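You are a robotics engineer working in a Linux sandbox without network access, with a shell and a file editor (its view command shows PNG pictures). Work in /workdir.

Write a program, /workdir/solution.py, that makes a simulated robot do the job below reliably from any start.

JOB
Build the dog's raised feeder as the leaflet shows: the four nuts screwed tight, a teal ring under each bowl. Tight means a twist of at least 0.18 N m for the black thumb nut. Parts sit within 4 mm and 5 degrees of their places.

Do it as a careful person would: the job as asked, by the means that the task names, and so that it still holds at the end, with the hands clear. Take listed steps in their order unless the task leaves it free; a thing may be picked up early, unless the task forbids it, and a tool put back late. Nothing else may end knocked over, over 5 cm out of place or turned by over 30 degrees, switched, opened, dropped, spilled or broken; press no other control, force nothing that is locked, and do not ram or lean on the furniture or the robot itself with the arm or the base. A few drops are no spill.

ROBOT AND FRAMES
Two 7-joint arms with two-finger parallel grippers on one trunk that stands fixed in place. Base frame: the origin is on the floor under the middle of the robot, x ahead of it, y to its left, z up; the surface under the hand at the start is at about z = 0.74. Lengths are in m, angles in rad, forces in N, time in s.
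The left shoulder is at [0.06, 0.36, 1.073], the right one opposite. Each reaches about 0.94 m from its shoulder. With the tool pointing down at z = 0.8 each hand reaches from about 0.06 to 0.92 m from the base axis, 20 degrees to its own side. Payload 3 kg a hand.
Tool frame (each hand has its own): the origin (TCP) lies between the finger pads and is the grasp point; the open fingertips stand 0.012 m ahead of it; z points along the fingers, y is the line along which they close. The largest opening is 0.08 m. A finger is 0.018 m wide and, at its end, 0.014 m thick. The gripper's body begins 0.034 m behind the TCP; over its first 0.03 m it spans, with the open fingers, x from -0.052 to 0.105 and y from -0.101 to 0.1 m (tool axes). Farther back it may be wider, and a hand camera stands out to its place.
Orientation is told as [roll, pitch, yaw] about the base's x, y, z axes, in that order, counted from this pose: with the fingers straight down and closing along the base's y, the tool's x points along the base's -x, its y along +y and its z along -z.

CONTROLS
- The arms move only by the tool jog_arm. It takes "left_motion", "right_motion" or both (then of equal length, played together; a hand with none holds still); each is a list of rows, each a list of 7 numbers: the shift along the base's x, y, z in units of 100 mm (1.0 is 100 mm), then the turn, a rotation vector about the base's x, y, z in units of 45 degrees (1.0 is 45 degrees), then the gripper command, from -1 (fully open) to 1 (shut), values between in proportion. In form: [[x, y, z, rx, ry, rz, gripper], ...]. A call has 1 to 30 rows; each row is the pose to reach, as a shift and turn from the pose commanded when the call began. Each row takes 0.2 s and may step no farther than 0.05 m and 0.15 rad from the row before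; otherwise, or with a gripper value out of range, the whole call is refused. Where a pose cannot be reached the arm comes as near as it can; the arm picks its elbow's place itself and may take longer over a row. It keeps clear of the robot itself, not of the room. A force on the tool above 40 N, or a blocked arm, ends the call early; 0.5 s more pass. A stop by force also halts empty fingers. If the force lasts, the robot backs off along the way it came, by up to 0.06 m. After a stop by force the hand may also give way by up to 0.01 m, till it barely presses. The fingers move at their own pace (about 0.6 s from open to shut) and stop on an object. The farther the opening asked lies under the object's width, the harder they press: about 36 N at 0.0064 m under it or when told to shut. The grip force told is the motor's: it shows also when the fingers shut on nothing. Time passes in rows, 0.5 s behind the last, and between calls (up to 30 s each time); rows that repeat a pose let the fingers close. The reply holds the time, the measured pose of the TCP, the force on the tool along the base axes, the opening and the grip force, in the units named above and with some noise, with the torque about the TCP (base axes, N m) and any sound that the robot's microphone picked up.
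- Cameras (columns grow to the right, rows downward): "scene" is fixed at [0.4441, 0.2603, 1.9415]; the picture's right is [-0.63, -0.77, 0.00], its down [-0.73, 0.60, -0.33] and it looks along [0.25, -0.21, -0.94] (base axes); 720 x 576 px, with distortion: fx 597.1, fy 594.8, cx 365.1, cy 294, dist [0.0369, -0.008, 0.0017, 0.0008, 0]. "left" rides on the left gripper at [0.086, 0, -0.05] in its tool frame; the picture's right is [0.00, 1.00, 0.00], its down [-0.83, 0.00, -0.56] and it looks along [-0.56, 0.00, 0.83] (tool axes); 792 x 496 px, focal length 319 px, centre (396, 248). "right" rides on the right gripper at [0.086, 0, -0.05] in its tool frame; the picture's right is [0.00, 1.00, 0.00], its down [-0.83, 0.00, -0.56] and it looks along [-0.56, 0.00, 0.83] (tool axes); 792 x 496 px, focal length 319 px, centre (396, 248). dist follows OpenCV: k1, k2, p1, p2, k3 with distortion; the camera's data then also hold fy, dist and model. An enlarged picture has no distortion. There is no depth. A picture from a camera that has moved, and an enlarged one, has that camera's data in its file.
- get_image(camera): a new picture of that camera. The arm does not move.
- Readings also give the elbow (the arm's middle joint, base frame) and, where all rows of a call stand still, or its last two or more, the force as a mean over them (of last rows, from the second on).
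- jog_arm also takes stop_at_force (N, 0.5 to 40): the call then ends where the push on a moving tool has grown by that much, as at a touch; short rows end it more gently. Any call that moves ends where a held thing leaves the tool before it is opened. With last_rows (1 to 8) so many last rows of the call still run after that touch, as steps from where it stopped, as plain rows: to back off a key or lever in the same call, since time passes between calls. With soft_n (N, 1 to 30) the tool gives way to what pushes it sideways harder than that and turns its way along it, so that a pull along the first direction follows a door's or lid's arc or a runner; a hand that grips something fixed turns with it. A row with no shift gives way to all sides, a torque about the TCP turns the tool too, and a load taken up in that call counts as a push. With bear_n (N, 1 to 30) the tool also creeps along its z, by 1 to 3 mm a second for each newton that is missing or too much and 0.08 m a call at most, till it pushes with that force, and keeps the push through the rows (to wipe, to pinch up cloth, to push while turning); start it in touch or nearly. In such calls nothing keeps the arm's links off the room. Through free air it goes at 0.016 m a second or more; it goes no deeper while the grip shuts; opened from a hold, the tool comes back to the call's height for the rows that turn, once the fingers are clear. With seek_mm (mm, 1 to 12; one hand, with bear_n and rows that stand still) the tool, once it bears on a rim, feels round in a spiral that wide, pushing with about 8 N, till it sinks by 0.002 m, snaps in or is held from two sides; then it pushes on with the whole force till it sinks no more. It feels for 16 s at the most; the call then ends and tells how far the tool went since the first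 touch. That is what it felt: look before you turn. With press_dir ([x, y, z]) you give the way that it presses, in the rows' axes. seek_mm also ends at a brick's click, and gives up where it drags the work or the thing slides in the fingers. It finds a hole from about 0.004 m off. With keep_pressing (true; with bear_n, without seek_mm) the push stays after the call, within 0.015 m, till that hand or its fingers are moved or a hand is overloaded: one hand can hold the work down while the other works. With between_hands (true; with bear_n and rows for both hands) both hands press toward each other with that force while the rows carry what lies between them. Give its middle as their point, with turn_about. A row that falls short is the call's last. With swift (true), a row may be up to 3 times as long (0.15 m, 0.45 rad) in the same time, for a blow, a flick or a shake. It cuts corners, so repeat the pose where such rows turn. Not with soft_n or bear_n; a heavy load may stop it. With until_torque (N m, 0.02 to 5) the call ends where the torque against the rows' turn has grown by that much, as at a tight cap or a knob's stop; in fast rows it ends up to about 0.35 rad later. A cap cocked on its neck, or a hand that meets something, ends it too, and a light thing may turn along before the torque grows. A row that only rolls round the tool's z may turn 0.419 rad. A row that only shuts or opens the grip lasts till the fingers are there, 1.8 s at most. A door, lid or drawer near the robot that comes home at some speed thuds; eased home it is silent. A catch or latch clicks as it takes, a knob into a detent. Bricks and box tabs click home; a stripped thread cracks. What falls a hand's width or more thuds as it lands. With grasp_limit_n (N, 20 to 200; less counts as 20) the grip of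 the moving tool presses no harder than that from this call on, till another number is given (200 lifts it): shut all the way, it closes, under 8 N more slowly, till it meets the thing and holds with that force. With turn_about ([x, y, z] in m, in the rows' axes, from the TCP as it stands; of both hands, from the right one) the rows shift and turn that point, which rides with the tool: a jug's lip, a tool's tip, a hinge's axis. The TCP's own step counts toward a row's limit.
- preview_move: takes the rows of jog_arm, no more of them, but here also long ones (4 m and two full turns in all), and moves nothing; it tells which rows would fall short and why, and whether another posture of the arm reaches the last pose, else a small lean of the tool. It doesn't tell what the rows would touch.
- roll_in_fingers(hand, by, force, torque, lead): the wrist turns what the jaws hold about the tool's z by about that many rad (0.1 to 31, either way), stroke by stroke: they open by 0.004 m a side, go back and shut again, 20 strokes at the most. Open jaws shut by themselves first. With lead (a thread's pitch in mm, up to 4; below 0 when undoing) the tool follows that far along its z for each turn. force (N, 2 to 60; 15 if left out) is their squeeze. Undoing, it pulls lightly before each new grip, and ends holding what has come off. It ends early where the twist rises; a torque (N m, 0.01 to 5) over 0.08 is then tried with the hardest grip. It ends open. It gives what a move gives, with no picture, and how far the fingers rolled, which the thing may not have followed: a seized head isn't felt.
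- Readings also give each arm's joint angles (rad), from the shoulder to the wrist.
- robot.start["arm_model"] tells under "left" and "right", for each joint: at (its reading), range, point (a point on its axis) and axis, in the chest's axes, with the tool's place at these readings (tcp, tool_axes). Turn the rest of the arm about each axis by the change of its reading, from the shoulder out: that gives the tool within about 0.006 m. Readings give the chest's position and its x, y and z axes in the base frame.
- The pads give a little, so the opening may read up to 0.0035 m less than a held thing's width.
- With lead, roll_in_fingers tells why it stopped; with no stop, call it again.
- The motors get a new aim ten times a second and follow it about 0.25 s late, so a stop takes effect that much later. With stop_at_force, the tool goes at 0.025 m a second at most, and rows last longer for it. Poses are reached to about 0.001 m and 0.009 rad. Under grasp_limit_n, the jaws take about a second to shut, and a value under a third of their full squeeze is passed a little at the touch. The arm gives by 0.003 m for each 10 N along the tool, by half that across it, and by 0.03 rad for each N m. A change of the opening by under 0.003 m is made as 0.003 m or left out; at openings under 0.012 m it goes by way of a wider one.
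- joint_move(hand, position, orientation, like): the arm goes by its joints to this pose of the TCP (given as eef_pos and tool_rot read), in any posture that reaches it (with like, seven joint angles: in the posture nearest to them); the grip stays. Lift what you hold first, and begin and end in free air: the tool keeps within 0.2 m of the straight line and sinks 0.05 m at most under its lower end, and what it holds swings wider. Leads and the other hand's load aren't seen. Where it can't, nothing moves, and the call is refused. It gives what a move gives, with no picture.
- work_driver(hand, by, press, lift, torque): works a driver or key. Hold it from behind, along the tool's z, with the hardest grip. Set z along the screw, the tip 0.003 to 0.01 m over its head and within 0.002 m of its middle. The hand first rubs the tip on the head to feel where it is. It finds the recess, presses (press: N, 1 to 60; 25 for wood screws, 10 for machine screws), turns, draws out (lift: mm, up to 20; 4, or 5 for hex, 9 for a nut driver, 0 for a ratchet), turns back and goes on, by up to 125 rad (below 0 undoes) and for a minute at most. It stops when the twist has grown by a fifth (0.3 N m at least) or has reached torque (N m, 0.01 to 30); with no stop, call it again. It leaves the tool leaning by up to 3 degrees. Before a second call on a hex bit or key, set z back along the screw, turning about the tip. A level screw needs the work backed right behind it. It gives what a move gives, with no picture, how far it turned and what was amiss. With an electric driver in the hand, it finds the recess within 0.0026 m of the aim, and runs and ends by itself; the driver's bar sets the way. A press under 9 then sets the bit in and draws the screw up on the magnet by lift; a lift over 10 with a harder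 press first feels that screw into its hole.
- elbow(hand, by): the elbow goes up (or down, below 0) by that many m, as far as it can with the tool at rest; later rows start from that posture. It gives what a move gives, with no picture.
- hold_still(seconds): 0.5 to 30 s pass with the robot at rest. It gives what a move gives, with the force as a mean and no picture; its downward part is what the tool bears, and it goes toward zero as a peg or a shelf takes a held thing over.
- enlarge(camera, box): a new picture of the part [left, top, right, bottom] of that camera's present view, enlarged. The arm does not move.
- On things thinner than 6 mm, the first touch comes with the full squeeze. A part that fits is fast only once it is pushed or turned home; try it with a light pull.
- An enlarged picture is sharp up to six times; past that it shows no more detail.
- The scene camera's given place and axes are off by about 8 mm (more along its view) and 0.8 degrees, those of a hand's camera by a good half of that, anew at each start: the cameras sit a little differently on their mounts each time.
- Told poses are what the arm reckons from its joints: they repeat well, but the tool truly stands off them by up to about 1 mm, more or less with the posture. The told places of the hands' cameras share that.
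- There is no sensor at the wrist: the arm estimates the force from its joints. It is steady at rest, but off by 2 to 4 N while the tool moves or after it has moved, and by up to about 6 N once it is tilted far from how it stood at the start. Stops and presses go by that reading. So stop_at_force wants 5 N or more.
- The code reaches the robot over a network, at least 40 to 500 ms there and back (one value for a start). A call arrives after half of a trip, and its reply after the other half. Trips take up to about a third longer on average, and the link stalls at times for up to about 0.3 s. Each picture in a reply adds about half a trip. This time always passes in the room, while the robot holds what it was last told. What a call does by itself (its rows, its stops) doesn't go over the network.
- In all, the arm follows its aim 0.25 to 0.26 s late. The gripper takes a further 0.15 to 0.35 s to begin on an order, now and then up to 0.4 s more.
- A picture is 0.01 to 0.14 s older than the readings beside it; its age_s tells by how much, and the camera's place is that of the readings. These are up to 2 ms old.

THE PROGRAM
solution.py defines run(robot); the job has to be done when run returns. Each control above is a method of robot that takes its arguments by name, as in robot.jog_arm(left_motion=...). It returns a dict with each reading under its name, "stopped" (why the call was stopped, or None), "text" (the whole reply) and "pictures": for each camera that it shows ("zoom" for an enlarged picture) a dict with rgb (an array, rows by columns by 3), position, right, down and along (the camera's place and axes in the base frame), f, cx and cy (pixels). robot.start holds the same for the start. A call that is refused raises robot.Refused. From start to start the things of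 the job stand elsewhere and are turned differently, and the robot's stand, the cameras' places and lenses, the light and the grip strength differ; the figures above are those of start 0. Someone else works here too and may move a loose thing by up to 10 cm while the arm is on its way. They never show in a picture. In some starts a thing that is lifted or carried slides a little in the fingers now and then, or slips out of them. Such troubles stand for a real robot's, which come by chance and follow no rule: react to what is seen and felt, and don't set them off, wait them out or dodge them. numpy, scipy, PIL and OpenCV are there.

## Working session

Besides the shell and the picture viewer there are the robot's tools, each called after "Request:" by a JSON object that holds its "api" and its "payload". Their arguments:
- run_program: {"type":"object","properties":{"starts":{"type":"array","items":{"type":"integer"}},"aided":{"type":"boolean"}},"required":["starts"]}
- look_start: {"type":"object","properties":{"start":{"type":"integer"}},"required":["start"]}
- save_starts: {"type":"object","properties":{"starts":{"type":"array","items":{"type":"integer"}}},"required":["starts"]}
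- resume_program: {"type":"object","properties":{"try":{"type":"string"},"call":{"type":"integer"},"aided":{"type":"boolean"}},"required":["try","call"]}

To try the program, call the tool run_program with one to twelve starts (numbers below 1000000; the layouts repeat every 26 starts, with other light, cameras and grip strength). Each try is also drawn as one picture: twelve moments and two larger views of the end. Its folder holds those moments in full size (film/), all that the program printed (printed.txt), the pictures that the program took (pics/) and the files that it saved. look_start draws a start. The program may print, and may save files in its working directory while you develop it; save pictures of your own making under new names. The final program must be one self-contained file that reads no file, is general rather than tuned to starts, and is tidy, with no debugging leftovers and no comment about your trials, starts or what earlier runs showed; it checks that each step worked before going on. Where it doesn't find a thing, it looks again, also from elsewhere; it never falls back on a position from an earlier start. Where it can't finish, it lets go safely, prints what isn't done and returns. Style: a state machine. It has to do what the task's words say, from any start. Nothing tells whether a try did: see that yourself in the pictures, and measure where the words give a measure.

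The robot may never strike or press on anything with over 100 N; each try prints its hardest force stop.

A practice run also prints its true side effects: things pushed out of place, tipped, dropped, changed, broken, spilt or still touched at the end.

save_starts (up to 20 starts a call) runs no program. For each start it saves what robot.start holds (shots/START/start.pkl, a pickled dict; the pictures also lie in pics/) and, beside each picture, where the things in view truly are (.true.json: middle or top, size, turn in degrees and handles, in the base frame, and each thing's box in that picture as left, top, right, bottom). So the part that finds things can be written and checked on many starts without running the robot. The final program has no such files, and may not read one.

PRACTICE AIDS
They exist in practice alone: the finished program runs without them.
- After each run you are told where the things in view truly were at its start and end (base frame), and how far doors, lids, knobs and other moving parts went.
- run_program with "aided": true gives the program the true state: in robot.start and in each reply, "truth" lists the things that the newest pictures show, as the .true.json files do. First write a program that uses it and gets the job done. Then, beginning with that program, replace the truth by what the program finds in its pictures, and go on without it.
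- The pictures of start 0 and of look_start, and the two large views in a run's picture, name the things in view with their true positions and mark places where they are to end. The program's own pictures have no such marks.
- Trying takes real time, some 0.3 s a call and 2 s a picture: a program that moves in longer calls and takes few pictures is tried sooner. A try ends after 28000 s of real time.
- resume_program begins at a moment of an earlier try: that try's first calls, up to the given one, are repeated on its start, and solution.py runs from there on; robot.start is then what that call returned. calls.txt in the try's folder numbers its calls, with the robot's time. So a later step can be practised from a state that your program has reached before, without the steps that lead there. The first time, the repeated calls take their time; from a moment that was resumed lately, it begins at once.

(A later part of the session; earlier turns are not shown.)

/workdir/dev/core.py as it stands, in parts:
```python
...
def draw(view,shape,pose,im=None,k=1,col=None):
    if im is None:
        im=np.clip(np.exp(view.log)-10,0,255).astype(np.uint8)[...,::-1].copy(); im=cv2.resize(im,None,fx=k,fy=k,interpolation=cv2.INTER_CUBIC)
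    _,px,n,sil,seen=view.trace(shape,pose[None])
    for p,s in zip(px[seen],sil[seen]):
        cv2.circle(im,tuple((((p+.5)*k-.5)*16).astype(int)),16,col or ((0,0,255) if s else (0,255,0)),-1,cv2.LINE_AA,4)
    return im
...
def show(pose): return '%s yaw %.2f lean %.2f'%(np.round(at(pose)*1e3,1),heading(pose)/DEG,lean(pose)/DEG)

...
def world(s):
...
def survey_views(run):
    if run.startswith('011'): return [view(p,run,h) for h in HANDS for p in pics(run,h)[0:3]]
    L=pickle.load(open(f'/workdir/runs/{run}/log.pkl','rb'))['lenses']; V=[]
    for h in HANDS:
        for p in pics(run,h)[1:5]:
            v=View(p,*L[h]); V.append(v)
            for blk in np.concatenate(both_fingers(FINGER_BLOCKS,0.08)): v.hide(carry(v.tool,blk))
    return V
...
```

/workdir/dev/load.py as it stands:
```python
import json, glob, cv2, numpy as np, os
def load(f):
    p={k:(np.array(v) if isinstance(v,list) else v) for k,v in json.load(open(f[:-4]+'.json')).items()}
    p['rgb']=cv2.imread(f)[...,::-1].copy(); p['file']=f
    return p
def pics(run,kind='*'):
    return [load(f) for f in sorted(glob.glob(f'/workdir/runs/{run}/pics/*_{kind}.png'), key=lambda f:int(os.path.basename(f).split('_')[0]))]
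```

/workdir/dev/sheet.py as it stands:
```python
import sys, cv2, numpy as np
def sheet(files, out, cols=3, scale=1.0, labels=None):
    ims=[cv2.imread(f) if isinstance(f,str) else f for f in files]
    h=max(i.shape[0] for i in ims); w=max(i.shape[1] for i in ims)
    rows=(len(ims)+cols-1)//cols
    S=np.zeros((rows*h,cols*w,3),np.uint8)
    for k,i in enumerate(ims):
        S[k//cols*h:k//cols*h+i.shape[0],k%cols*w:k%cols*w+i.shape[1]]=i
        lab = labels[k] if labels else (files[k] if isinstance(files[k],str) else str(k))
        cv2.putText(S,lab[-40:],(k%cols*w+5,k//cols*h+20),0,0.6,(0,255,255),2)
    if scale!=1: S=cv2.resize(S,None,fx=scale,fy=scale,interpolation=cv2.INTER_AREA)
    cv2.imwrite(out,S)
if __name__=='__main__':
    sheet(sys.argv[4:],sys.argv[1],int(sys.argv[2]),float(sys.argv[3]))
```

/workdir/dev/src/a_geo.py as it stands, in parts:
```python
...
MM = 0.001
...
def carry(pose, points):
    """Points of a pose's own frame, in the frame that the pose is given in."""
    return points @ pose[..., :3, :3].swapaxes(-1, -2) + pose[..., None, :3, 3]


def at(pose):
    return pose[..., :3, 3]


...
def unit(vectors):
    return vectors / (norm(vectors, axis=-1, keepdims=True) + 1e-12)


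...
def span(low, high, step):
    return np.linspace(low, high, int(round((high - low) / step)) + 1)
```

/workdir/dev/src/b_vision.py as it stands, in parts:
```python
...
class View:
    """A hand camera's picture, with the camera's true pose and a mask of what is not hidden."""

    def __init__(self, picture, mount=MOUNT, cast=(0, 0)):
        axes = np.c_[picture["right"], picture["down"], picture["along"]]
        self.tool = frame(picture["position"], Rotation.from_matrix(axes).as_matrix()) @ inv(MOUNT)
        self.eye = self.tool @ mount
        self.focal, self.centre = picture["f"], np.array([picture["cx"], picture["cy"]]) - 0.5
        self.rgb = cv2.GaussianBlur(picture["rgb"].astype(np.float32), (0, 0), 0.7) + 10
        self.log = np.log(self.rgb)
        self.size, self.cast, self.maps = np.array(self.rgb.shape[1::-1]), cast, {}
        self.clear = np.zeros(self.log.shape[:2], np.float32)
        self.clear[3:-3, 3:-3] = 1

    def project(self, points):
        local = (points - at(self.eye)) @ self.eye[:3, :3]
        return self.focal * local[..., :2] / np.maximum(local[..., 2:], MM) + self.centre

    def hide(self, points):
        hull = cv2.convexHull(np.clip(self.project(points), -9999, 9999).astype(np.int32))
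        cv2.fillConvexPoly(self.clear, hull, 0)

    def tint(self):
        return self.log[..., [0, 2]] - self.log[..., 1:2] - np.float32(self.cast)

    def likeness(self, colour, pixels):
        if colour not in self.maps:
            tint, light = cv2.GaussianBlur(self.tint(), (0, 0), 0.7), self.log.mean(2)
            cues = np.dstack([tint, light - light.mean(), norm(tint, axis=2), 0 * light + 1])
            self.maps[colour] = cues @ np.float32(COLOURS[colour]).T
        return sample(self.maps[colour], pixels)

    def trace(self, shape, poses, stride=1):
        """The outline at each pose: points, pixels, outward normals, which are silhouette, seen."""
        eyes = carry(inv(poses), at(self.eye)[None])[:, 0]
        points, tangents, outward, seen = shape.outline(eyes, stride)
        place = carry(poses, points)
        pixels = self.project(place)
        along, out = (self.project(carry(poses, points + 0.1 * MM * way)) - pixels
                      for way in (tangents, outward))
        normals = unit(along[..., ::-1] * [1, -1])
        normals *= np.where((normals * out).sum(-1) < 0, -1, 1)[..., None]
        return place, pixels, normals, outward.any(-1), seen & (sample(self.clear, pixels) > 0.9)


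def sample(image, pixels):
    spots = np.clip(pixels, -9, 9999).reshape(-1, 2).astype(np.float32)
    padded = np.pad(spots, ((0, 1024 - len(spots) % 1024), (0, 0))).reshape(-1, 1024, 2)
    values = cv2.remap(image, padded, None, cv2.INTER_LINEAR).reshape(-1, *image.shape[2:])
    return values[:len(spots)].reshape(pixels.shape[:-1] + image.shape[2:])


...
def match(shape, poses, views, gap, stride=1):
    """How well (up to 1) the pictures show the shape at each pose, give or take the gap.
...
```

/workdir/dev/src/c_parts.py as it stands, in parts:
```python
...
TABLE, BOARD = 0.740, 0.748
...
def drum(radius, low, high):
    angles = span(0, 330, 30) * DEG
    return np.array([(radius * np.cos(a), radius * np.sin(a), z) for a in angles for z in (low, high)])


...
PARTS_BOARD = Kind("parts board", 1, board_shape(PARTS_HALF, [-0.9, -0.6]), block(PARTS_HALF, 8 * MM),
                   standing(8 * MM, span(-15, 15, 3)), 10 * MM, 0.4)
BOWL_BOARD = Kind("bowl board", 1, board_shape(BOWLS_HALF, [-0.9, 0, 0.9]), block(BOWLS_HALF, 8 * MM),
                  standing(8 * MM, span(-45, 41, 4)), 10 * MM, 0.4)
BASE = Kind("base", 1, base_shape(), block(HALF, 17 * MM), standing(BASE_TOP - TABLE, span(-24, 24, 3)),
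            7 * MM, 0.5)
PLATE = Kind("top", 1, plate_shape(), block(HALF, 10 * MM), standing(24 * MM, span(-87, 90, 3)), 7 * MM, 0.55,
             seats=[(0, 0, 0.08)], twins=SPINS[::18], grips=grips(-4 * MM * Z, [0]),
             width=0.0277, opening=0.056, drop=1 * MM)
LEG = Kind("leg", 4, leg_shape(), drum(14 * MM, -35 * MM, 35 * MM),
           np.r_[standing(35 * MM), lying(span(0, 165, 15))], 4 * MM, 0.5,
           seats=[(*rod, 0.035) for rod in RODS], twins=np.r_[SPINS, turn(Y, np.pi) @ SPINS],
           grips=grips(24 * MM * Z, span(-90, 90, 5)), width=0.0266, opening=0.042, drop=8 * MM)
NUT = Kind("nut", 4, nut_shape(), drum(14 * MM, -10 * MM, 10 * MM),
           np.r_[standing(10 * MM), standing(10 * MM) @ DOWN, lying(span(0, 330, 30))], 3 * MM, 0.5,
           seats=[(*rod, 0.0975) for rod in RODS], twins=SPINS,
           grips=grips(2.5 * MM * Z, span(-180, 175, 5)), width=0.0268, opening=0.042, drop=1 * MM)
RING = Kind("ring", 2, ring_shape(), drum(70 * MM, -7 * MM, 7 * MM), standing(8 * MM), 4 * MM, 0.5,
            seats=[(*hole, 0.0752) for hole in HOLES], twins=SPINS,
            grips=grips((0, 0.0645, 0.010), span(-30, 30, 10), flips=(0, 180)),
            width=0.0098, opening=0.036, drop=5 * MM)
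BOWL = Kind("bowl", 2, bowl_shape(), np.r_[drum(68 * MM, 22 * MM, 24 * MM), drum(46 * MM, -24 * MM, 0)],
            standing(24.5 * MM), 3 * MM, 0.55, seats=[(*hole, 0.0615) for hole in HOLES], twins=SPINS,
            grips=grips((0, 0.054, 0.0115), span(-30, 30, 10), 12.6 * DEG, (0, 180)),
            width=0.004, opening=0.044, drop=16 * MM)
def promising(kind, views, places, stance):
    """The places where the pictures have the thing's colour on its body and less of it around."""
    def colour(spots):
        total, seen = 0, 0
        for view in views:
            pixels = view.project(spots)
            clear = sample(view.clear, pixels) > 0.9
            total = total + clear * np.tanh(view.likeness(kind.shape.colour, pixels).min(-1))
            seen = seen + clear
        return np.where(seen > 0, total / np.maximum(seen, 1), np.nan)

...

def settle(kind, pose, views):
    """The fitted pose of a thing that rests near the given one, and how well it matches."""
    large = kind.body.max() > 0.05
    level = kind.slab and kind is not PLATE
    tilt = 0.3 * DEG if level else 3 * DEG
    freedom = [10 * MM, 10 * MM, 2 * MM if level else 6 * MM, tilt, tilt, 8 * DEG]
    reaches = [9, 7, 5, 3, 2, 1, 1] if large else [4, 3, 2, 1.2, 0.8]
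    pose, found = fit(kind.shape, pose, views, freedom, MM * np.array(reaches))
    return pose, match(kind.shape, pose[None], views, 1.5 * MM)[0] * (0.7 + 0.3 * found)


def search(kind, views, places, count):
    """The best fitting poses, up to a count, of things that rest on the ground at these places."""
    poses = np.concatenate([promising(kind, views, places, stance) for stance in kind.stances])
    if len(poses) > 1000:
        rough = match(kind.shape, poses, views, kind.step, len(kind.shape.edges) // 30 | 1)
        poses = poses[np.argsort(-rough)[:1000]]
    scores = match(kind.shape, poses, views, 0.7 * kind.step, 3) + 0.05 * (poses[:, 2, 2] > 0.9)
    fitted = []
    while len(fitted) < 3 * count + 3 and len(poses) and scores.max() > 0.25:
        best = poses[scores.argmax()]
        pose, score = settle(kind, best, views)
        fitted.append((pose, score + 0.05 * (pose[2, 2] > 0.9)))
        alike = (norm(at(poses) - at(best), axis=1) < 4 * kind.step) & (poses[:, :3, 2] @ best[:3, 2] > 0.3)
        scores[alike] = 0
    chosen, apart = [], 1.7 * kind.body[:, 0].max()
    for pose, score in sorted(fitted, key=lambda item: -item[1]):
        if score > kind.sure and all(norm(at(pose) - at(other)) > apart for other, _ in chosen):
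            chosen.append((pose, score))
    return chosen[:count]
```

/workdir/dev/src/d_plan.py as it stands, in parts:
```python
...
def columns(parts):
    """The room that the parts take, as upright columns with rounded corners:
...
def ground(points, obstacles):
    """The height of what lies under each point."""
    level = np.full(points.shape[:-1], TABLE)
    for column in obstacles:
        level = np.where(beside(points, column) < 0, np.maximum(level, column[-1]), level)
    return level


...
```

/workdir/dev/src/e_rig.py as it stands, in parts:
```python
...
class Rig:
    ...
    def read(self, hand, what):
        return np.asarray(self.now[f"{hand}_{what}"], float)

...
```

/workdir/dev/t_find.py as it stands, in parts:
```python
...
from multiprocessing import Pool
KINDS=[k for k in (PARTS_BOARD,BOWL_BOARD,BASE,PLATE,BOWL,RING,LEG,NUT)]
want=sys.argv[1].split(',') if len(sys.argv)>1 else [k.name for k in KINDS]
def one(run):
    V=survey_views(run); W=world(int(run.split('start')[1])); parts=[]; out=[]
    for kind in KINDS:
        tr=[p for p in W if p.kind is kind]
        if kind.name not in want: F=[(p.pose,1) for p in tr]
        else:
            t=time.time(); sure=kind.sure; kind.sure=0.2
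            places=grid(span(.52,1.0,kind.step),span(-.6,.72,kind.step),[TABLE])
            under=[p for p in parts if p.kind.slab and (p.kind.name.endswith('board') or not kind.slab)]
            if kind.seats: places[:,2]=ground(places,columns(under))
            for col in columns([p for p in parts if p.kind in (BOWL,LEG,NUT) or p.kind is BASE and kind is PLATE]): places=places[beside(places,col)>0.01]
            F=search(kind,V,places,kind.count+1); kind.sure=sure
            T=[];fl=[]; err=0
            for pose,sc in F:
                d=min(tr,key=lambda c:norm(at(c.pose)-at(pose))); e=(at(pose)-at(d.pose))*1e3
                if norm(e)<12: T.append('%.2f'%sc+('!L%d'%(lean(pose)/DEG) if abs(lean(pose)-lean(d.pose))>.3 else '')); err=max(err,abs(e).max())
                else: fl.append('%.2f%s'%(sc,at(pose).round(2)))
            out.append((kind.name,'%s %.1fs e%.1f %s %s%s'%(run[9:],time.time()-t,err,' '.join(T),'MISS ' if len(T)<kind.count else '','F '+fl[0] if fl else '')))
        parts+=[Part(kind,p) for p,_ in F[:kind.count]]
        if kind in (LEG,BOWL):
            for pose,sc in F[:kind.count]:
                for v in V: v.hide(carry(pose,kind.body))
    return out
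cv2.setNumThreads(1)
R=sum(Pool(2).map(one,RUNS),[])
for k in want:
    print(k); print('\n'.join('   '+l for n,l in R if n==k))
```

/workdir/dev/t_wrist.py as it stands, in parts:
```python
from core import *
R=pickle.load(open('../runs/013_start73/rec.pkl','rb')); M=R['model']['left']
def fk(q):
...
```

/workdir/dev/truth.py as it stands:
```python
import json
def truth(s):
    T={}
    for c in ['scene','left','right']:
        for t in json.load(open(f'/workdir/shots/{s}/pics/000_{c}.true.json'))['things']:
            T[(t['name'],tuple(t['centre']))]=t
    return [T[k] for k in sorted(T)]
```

```bash
cd /workdir/dev; python3 - <<'E'
p='src/b_vision.py'; s=open(p).read()
s=s.replace('''"""A hand camera's picture, with the camera's true pose and a mask of what is not hidden."""''','''"""A hand camera's picture, with the camera's true pose and a map of what is hidden."""''')
s=s.replace('''        self.clear = np.zeros(self.log.shape[:2], np.float32)
        self.clear[3:-3, 3:-3] = 1
''','''        self.shown_below = np.zeros(self.log.shape[:2], np.float32)
        self.shown_below[3:-3, 3:-3] = 1
''')
a=s.index("    def hide(self"); b=s.index("    def tint(")
s=s[:a]+'''    def hide(self, points, height=np.inf):
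        """Marks the hull of these points as hiding all that is lower than the height."""
        if ((points - at(self.eye)) @ self.eye[:3, 2]).min() > MM:
            hull, mask = cv2.convexHull(np.clip(self.project(points), -9999, 9999).astype(np.int32)), 0 * self.floor
            cv2.fillConvexPoly(mask, hull, min(height, 9))
            self.floor = np.maximum(self.floor, mask)

    def shows(self, points):
        return sample(self.floor, self.project(points), 9) < points[..., 2]

'''+s[b:]
s=s.replace('''        self.shown_below = np.zeros(self.log.shape[:2], np.float32)
        self.shown_below[3:-3, 3:-3] = 1
''','''        self.floor = np.zeros(self.log.shape[:2], np.float32)
''')
s=s.replace("seen & (sample(self.clear, pixels) > 0.9)","seen & self.shows(place)")
s=s.replace("def sample(image, pixels):","def sample(image, pixels, outside=None):").replace("    values = cv2.remap(image, padded, None, cv2.INTER_LINEAR).reshape(-1, *image.shape[2:])","""    border = cv2.BORDER_REPLICATE if outside is None else cv2.BORDER_CONSTANT
    values = cv2.remap(image, padded, None, cv2.INTER_LINEAR, borderMode=border, borderValue=outside or 0)""").replace("return values[:len(spots)].reshape","return values.reshape(-1, *image.shape[2:])[:len(spots)].reshape")
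open(p,'w').write(s)
p='src/c_parts.py'; s=open(p).read()
s=s.replace("clear = sample(view.clear, pixels) > 0.9","clear = view.shows(spots)")
s=s.replace('''            pixels = view.project(spots)
            clear = view.shows(spots)
            total = total + clear * np.tanh(view.likeness(kind.shape.colour, pixels).min(-1))
            seen = seen + clear
''','''            shown = view.shows(spots)
            total = total + shown * np.tanh(view.likeness(kind.shape.colour, view.project(spots)).min(-1))
            seen = seen + shown
''')
a=s.index("def search(")
s=s[:a]+'''def cover(views, kind, pose):
    """Tells the views what a thing hides."""
    corners = carry(pose, kind.body)
    for view in views if kind is not RING else ():
        view.hide(corners, corners[:, 2].max() - 1.5 * MM)


def search(kind, views, places, count):
    """Up to a count of things that rest on the ground at these places: their poses and matches."""
    poses = np.concatenate([promising(kind, views, places, stance) for stance in kind.stances])
    if len(poses) > 1500:
        rough = match(kind.shape, poses, views, kind.step, len(kind.shape.edges) // 30 | 1)
        poses = poses[np.argsort(-rough)[:1500]]
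    scores, found = match(kind.shape, poses, views, 0.7 * kind.step, 3) + usual(poses), []
    for _ in range(count + 3):
        if len(found) == count or not (scores > 0.2).any():
            break
        here, fits = norm(at(poses) - at(poses[scores.argmax()]), axis=1) < max(kind.radius, 40 * MM), []
        while len(fits) < 4 and (scores[here] > 0.6 * max([0.3] + [score for _, score in fits])).any():
            best = poses[(scores * here).argmax()]
            fits.append(settle(kind, best, views))
            scores[(norm(at(poses) - at(best), axis=1) < 2.5 * kind.step) & (poses[:, :3, 2] @ best[:3, 2] > 0.5)] = 0
        pose, score = max(fits, key=lambda item: item[1] + usual(item[0]))
        scores[norm(at(poses) - at(pose), axis=1) < 1.7 * kind.radius] = 0
        if score > kind.sure:
            found.append((pose, score))
            cover(views, kind, pose)
            near = (norm(at(poses) - at(pose), axis=1) < 0.12) & (scores > 0) & (len(found) < count)
            scores[near] = match(kind.shape, poses[near], views, 0.7 * kind.step, 3) + usual(poses[near])
    return found
'''
s=s.replace("def settle(","def usual(poses):\n    return 0.05 * (poses[..., 2, 2] > 0.9)\n\n\ndef settle(")
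open(p,'w').write(s)
p='t_find.py'; s=open(p).read()
s=s.replace("(PARTS_BOARD,BOWL_BOARD,BASE,PLATE,BOWL,RING,LEG,NUT)","(BASE,PLATE,BOWL,RING,PARTS_BOARD,BOWL_BOARD,LEG,NUT)")
s=s.replace("F=[(p.pose,1) for p in tr]","F=[(p.pose,1) for p in tr]; [cover(V,kind,p.pose) for p in tr]")
s=s.replace("span(.52,1.0,kind.step),span(-.6,.72,kind.step)","span(.535,1.0,kind.step),span(-.58,.66,kind.step)").replace("kind.sure=0.2","kind.sure=0.3")
s=s.replace("if kind.seats: places[:,2]=ground(places,columns(under))","places[:,2]=ground(places,columns(under)) if kind in (LEG,NUT) else BOARD if kind.seats else TABLE")
a=s.index("        if kind in (LEG,BOWL)"); b=s.index("    return out"); s=s[:a]+s[b:]
s=s.replace("if p.kind in (BOWL,LEG,NUT) or p.kind is BASE and kind is PLATE]","if p.kind in (BOWL,LEG,NUT) and not kind.slab or p.kind is BASE and kind.slab]")
s=s.replace("""for k in want:
    print(k); print('\\n'.join('   '+l for n,l in R if n==k))""","""for k in want:
    L=[l for n,l in R if n==k]
    print(k); print('\\n'.join('   '+l for l in L) if k in ('leg','nut') else '   '+' | '.join(L))""")
open(p,'w').write(s)
E
time python3 t_find.py
```

```text
base
   31 3.2s e1.3 0.80  | 37 4.1s e1.2 0.71  | 40 3.6s e2.1 0.75  | 46 3.9s e1.5 0.84  | 53 5.0s e0.9 0.74  | 55 3.6s e3.7 0.75  | 57 4.1s e0.8 0.77  | 58 4.0s e0.9 0.85  | 60 4.8s e2.0 0.83  | 64 5.0s e1.2 0.85  | 66 4.7s e1.7 0.82  | 71 5.2s e2.4 0.75  | 72 4.9s e0.6 0.77  | 73 4.8s e1.8 0.81  | 75 5.1s e0.8 0.82  | 77 5.0s e0.7 0.78 
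top
   31 2.8s e1.2 0.80  | 37 2.3s e1.2 0.87  | 40 2.5s e1.5 0.79  | 46 2.8s e0.7 0.92  | 53 3.2s e0.7 0.82 F 0.39[0.61 0.48 0.77] | 55 3.2s e1.2 0.89 F 0.35[0.61 0.53 0.77] | 57 3.1s e0.5 0.89 F 0.32[0.61 0.53 0.77] | 58 3.6s e0.5 0.86 F 0.33[0.61 0.5  0.77] | 60 3.6s e1.2 0.82  | 64 3.3s e0.9 0.88  | 66 4.5s e1.2 0.84  | 71 3.0s e2.3 0.86  | 72 3.5s e0.8 0.88 F 0.34[0.6  0.59 0.77] | 73 3.7s e0.3 0.84 F 0.31[0.61 0.48 0.77] | 75 3.6s e1.0 0.87 F 0.35[0.62 0.59 0.77] | 77 3.2s e1.3 0.86 F 0.31[0.59 0.51 0.77]
bowl
   31 2.3s e1.7 0.85 0.87 F 0.44[ 0.89 -0.49  0.77] | 37 2.3s e1.2 0.88 0.86 F 0.40[ 0.89 -0.53  0.77] | 40 2.3s e2.1 0.86 0.85 F 0.39[0.88 0.32 0.77] | 46 2.4s e2.0 0.82 0.73 F 0.46[ 0.99 -0.47  0.77] | 53 2.2s e0.8 0.91 0.83 F 0.40[0.99 0.12 0.77] | 55 2.9s e2.8 0.88 0.83 F 0.44[0.99 0.1  0.77] | 57 2.3s e1.5 0.90 0.87 F 0.45[1.   0.17 0.77] | 58 3.1s e0.9 0.86 0.88 F 0.41[1.   0.16 0.77] | 60 2.5s e2.0 0.90 0.84 F 0.43[1.   0.11 0.77] | 64 3.6s e1.4 0.89 0.84 F 0.46[ 1.   -0.49  0.77] | 66 2.9s e2.5 0.85 0.71 F 0.36[ 0.77 -0.45  0.77] | 71 3.3s e2.2 0.86 0.85 F 0.39[ 0.53 -0.32  0.77] | 72 3.2s e1.1 0.86 0.85 F 0.40[0.98 0.35 0.77] | 73 2.5s e2.6 0.85 0.86 F 0.37[ 0.89 -0.53  0.78] | 75 3.1s e1.6 0.89 0.85 F 0.47[0.8  0.55 0.77] | 77 2.9s e0.9 0.89 0.85 F 0.41[1.   0.24 0.77]
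ring
   31 0.4s e1.8 0.86 0.96  | 37 0.4s e1.6 0.89 0.94  | 40 0.4s e1.5 0.95 0.91  | 46 0.5s e1.9 0.89 0.89  | 53 0.4s e0.9 0.91 0.92  | 55 0.6s e2.1 0.84 0.92  | 57 0.5s e1.9 0.88 0.95  | 58 0.6s e1.8 0.87 0.94  | 60 0.6s e2.1 0.93 0.95  | 64 0.7s e1.1 0.91 0.95  | 66 0.6s e1.7 0.88 0.97  | 71 0.6s e2.3 0.91 0.95  | 72 0.7s e0.8 0.91 0.84  | 73 0.5s e1.7 0.89 0.93  | 75 0.6s e1.7 0.93 0.89  | 77 0.5s e1.2 0.87 0.95 
parts board
   31 2.6s e1.2 0.74  | 37 2.9s e0.6 0.60 F 0.34[ 0.77 -0.29  0.75] | 40 2.4s e1.3 0.69 F 0.31[ 0.83 -0.27  0.75] | 46 3.4s e1.1 0.78  | 53 2.7s e1.9 0.69 F 0.37[ 0.76 -0.27  0.75] | 55 3.7s e2.1 0.77 F 0.40[ 0.78 -0.22  0.75] | 57 3.0s e1.3 0.77 F 0.33[ 0.78 -0.21  0.75] | 58 3.5s e0.2 0.68 F 0.34[ 0.78 -0.28  0.75] | 60 3.5s e1.1 0.56 F 0.34[ 0.77 -0.28  0.75] | 64 4.6s e0.7 0.75  | 66 4.2s e1.6 0.61  | 71 4.3s e2.2 0.62 F 0.37[ 0.71 -0.27  0.75] | 72 4.5s e1.0 0.75 F 0.32[ 0.78 -0.17  0.75] | 73 3.4s e0.3 0.73 F 0.39[ 0.77 -0.26  0.75] | 75 4.2s e1.0 0.79 F 0.30[ 0.76 -0.21  0.75] | 77 3.4s e1.1 0.69 F 0.31[ 0.78 -0.27  0.75]
bowl board
   31 2.5s e2.1 0.64 F 0.41[0.79 0.49 0.75] | 37 2.1s e1.9 0.69  | 40 2.5s e2.1 0.72  | 46 3.4s e2.8 0.71  | 53 2.2s e1.7 0.66  | 55 3.5s e1.9 0.70  | 57 2.6s e2.2 0.67  | 58 3.9s e1.9 0.64  | 60 2.4s e2.0 0.80  | 64 4.9s e2.0 0.68  | 66 3.9s e1.5 0.70  | 71 2.8s e2.4 0.67  | 72 3.9s e2.5 0.59 F 0.47[0.79 0.55 0.75] | 73 3.4s e0.0  MISS F 0.64[ 0.76 -0.27  0.75] | 75 3.5s e1.9 0.65 F 0.56[0.8  0.55 0.75] | 77 2.9s e3.2 0.66 F 0.40[0.71 0.46 0.75]
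leg
   31 3.7s e3.2 0.90 0.75 0.71 0.75 
   37 3.0s e3.1 0.80 0.71 0.67 0.74 F 0.33[ 0.6  -0.31  0.75]
   40 3.8s e4.1 0.88 0.76 0.83 MISS F 0.48[0.97 0.32 0.76]
   46 3.6s e3.9 0.90 0.68 0.83 0.92 
   53 3.0s e2.1 0.80 0.76 0.66 0.77 F 0.55[ 0.63 -0.43  0.75]
   55 3.5s e5.9 0.88 0.74 0.73 0.53 F 0.43[0.99 0.15 0.75]
   57 2.9s e1.7 0.91 0.79 0.78 0.65 F 0.49[0.99 0.22 0.76]
   58 3.7s e1.6 0.94 0.92 0.65 0.49 F 0.30[ 0.75 -0.17  0.76]
   60 4.2s e2.3 0.74 0.68 0.65 0.65 F 0.31[ 0.6  -0.26  0.78]
   64 3.3s e0.9 0.95 0.79 0.83 0.79 F 0.35[ 0.9  -0.11  0.75]
   66 3.9s e3.2 0.91 0.72 0.69 0.62 F 0.37[ 0.93 -0.24  0.76]
   71 3.9s e3.3 0.90 0.86 0.84 0.90 F 0.36[ 1.   -0.08  0.78]
   72 4.3s e2.5 0.94 0.82 0.59 0.93 
   73 3.7s e3.3 0.70 0.62 0.54 0.43 F 0.32[ 0.6  -0.2   0.77]
   75 4.0s e3.2 0.91 0.82 0.74 0.76 F 0.34[ 0.61 -0.06  0.75]
   77 3.5s e2.4 0.84 0.75 0.70 0.66 F 0.34[ 0.63 -0.4   0.77]
nut
   31 4.5s e1.1 0.90 0.85 0.72 0.63 F 0.45[ 0.98 -0.48  0.75]
   37 4.6s e1.8 0.76 0.68 0.77 0.63 F 0.46[0.92 0.38 0.76]
   40 4.4s e2.4 0.83 0.82 0.87 0.73 F 0.58[0.97 0.38 0.75]
   46 4.6s e2.3 0.82 0.86 0.61 0.53 F 0.49[ 0.9  -0.43  0.75]
   53 4.6s e0.9 0.93 0.74 0.77 0.76 F 0.43[0.91 0.38 0.76]
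   55 5.6s e4.8 0.89 0.75 0.74 0.56 F 0.40[0.91 0.43 0.76]
   57 4.4s e1.3 0.91 0.90 0.70 0.58 F 0.49[ 0.84 -0.48  0.75]
   58 5.8s e2.3 0.88 0.69 0.55 0.53 F 0.52[0.63 0.4  0.76]
   60 6.2s e3.4 0.84 0.79 0.71 0.73 F 0.38[0.89 0.37 0.76]
   64 6.5s e1.8 0.75 0.61 0.60 0.56 F 0.46[0.88 0.48 0.76]
   66 6.4s e1.6 0.88 0.84 0.78 0.79 F 0.50[0.96 0.38 0.75]
   71 5.9s e3.0 0.92 0.75 0.79 0.75 F 0.41[0.89 0.37 0.76]
   72 5.2s e2.1 0.90 0.78 0.75 0.73 F 0.44[ 0.91 -0.44  0.75]
   73 5.4s e1.6 0.75 0.63 0.66 0.52 F 0.44[0.9  0.37 0.76]
   75 5.2s e1.1 0.95 0.95 0.89 0.74 F 0.52[0.91 0.48 0.76]
   77 4.8s e2.1 0.93 0.78 0.54 0.61 F 0.55[0.88 0.4  0.76]
real	3m38.209s
user	7m0.898s
sys	0m1.708s
```

```bash
cd /workdir/dev; cat > t_dbg.py <<'E'
from core import *
rows=[]
for run,kind in (('013_start73',LEG),('013_start58',LEG),('011_start40',LEG),('013_start58',NUT),('013_start77',NUT)):
    V=survey_views(run); W=world(int(run.split('start')[1]))
    for p in W:
        if p.kind in (BASE,PLATE,BOWL) or kind is NUT and p.kind is LEG: cover(V,p.kind,p.pose)
    F=[settle(kind,p.pose,V) for p in W if p.kind is kind]; pose,sc=min(F,key=lambda f:f[1]); print(run,[round(f[1],2) for f in F],show(pose))
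    S=[(match(kind.shape,pose[None],[v],1.5*MM)[0],norm(at(v.eye)-at(pose)),v) for v in V]; S=sorted([s for s in S if s[0]!=0],key=lambda s:s[1])[:5]
    row=[]
    for m,d,v in S:
        k=3 if kind is LEG else 5
        im=cv2.copyMakeBorder(draw(v,kind.shape,pose,k=k),400,400,400,400,0); x,y=(v.project(at(pose)[None])[0]*k+400).astype(int)
        t=im[y-100:y+100,x-110:x+110].copy(); cv2.putText(t,'%.2f d%.2f'%(m,d),(3,15),0,.5,(0,255,255)); row.append(t)
    rows.append(np.hstack(row+[0*row[0]]*(5-len(row))))
cv2.imwrite('s1.png',np.vstack(rows))
E
python3 t_dbg.py
```

```text
013_start73 [np.float64(0.7), np.float64(0.62), np.float64(0.43), np.float64(0.54)] [768.  314.5 783.4] yaw -0.00 lean 0.52
013_start58 [np.float64(0.94), np.float64(0.92), np.float64(0.65), np.float64(0.49)] [899.5 360.  783.6] yaw -0.00 lean 0.28
011_start40 [np.float64(0.88), np.float64(0.76), np.float64(0.53), np.float64(0.75)] [866.6 351.  781.9] yaw -0.00 lean 0.69
013_start58 [np.float64(0.88), np.float64(0.69), np.float64(0.55), np.float64(0.52)] [926.5 219.8 752. ] yaw 0.03 lean 1.08
013_start77 [np.float64(0.93), np.float64(0.6), np.float64(0.55), np.float64(0.78)] [624.2 255.  751. ] yaw -0.12 lean 6.27
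```

View /workdir/dev/s1.png

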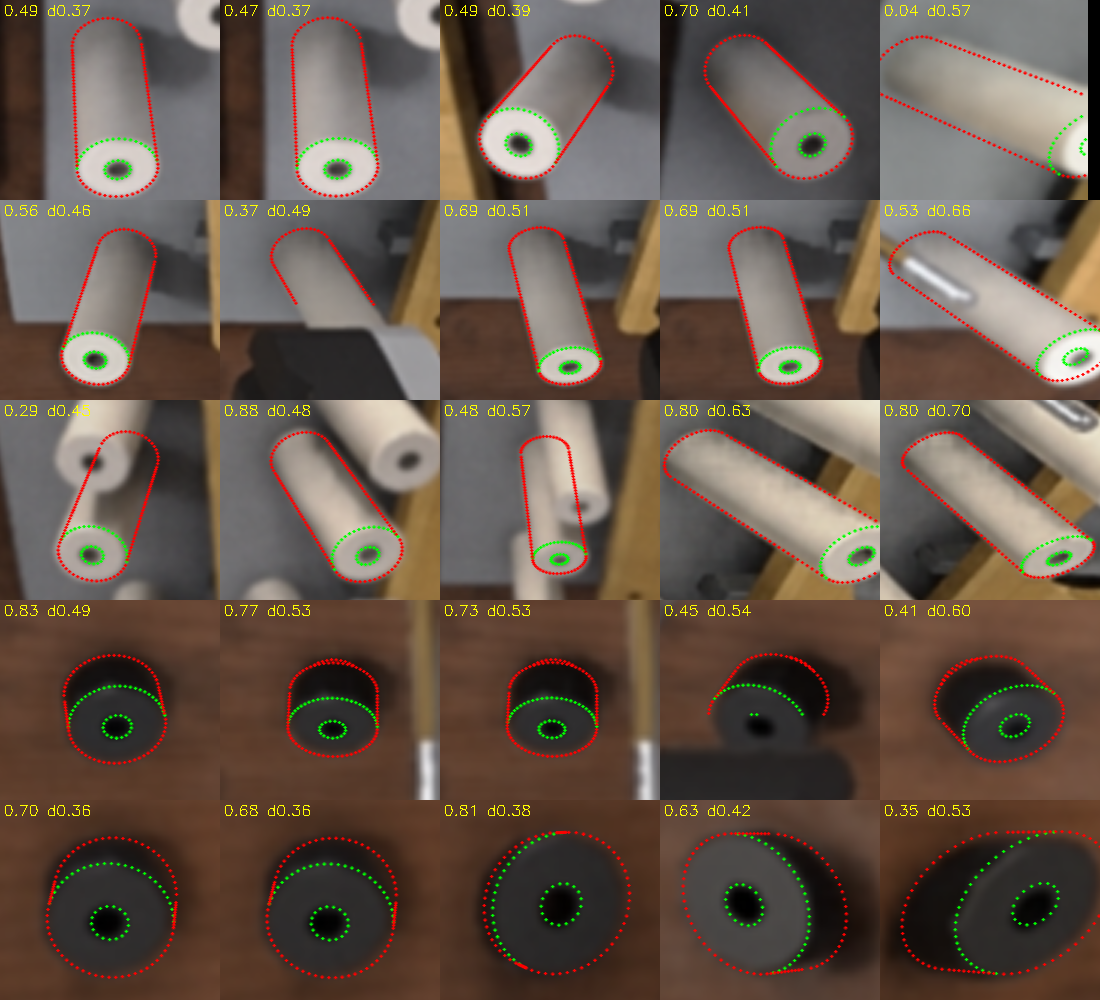

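```bash
cd /workdir/dev; python3 - <<'E'
p='src/c_parts.py'; s=open(p).read()
a=s.index("def usual(")
s=s[:a]+'''def evidence(kind, poses, views, gap, stride=1):
    """The match of the outline at each pose, and for a leg or nut also that of the dark hole."""
    outline = match(kind.shape, poses, views, gap, stride)
    if kind not in (LEG, NUT):
        return outline
    total, count = np.zeros((2, len(poses)))
    for view, end in itertools.product(views, (kind.body[0, 2], kind.body[1, 2])):
        spots = carry(poses, np.r_[[end * Z], drum(7 * MM, end, end)[::4]])
        sight = at(view.eye) - spots[:, 0]
        facing = np.sign(end) * (unit(sight) * poses[:, :3, 2]).sum(1) > 0.5
        weight = facing * view.shows(spots).all(1) * (view.focal / norm(sight, axis=1)) ** 2
        light = sample(view.log, view.project(spots)).mean(-1)
        total += weight * np.tanh(np.maximum(light[:, 1:].min(1) - light[:, 0], 0) / 0.25)
        count += weight
    return np.where(count > 0, 0.65 * outline + 0.35 * total / (count + 1e-9), 0.85 * outline)


'''+s[s.index("def settle("):]
s=s.replace("return pose, match(kind.shape, pose[None], views, 1.5 * MM)[0] * (0.7 + 0.3 * found)","return pose, evidence(kind, pose[None], views, 1.5 * MM)[0] * (0.7 + 0.3 * found)")
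s=s.replace("match(kind.shape, poses, views, 0.7 * kind.step, 3) + usual(poses), []","evidence(kind, poses, views, 0.7 * kind.step, 3), []")
s=s.replace("item[1] + usual(item[0])","item[1]").replace("match(kind.shape, poses[near], views, 0.7 * kind.step, 3) + usual(poses[near])","evidence(kind, poses[near], views, 0.7 * kind.step, 3)")
s=s.replace("rough = match(kind.shape, poses, views,","rough = evidence(kind, poses, views,")
open(p,'w').write(s)
E
export OMP_NUM_THREADS=1 OPENBLAS_NUM_THREADS=1; time python3 t_find.py leg,nut
```

```text
leg
   31 3.5s e3.2 0.91 0.78 0.82 0.81 
   37 3.1s e3.1 0.82 0.75 0.73 0.75 
   40 3.1s e3.6 0.90 0.81 0.81 0.71 
   46 2.5s e3.9 0.92 0.78 0.76 0.78 F 0.38[0.59 0.48 0.76]
   53 3.3s e2.1 0.85 0.82 0.75 0.83 F 0.42[ 0.63 -0.43  0.75]
   55 4.4s e5.9 0.91 0.81 0.80 0.65 
   57 4.3s e1.6 0.92 0.84 0.84 0.75 
   58 4.3s e1.6 0.96 0.93 0.75 0.62 
   60 4.2s e4.5 0.80 0.76 0.74 0.73 
   64 3.6s e0.9 0.96 0.81 0.78 0.82 
   66 4.2s e3.2 0.93 0.80 0.78 0.73 
   71 3.4s e3.3 0.91 0.92 0.84 0.82 F 0.32[ 0.62 -0.41  0.76]
   72 4.7s e2.7 0.95 0.86 0.72 0.79 
   73 3.7s e1.8 0.79 0.73 0.64 0.59 F 0.31[0.59 0.32 0.76]
   75 4.5s e3.2 0.93 0.84 0.81 0.83 
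   77 4.7s e2.3 0.86 0.79 0.76 0.75 
nut
   31 4.5s e1.1 0.91 0.87 0.78 0.72 F 0.37[ 0.84 -0.48  0.75]
   37 4.5s e1.8 0.80 0.74 0.70 0.65 F 0.35[0.92 0.37 0.76]
   40 4.0s e2.4 0.87 0.85 0.79 0.90 F 0.32[0.85 0.37 0.76]
   46 4.1s e2.4 0.83 0.87 0.69 0.63 F 0.45[ 0.86 -0.43  0.75]
   53 7.0s e0.9 0.95 0.82 0.78 0.80 F 0.32[0.64 0.39 0.75]
   55 5.9s e4.8 0.91 0.78 0.78 0.65 F 0.31[0.88 0.44 0.76]
   57 5.8s e1.3 0.92 0.92 0.76 0.68 F 0.34[ 0.84 -0.48  0.75]
   58 5.7s e2.3 0.89 0.75 0.65 0.64 F 0.42[0.63 0.4  0.76]
   60 6.1s e3.4 0.86 0.82 0.77 0.78 F 0.33[0.64 0.45 0.78]
   64 6.3s e1.8 0.79 0.69 0.69 0.65 F 0.43[ 0.85 -0.43  0.75]
   66 5.3s e1.7 0.90 0.88 0.83 0.82 F 0.34[0.94 0.39 0.75]
   71 5.2s e3.0 0.94 0.80 0.83 0.64 F 0.33[0.85 0.43 0.78]
   72 5.5s e2.1 0.93 0.81 0.80 0.81 F 0.34[ 0.89 -0.44  0.75]
   73 5.8s e1.6 0.80 0.71 0.72 0.63 F 0.33[0.63 0.48 0.78]
   75 5.2s e1.1 0.96 0.96 0.91 0.79 F 0.32[0.91 0.48 0.76]
   77 5.2s e2.1 0.95 0.82 0.64 0.68 F 0.46[0.89 0.4  0.75]
real	1m19.483s
user	2m34.592s
sys	0m0.884s
```

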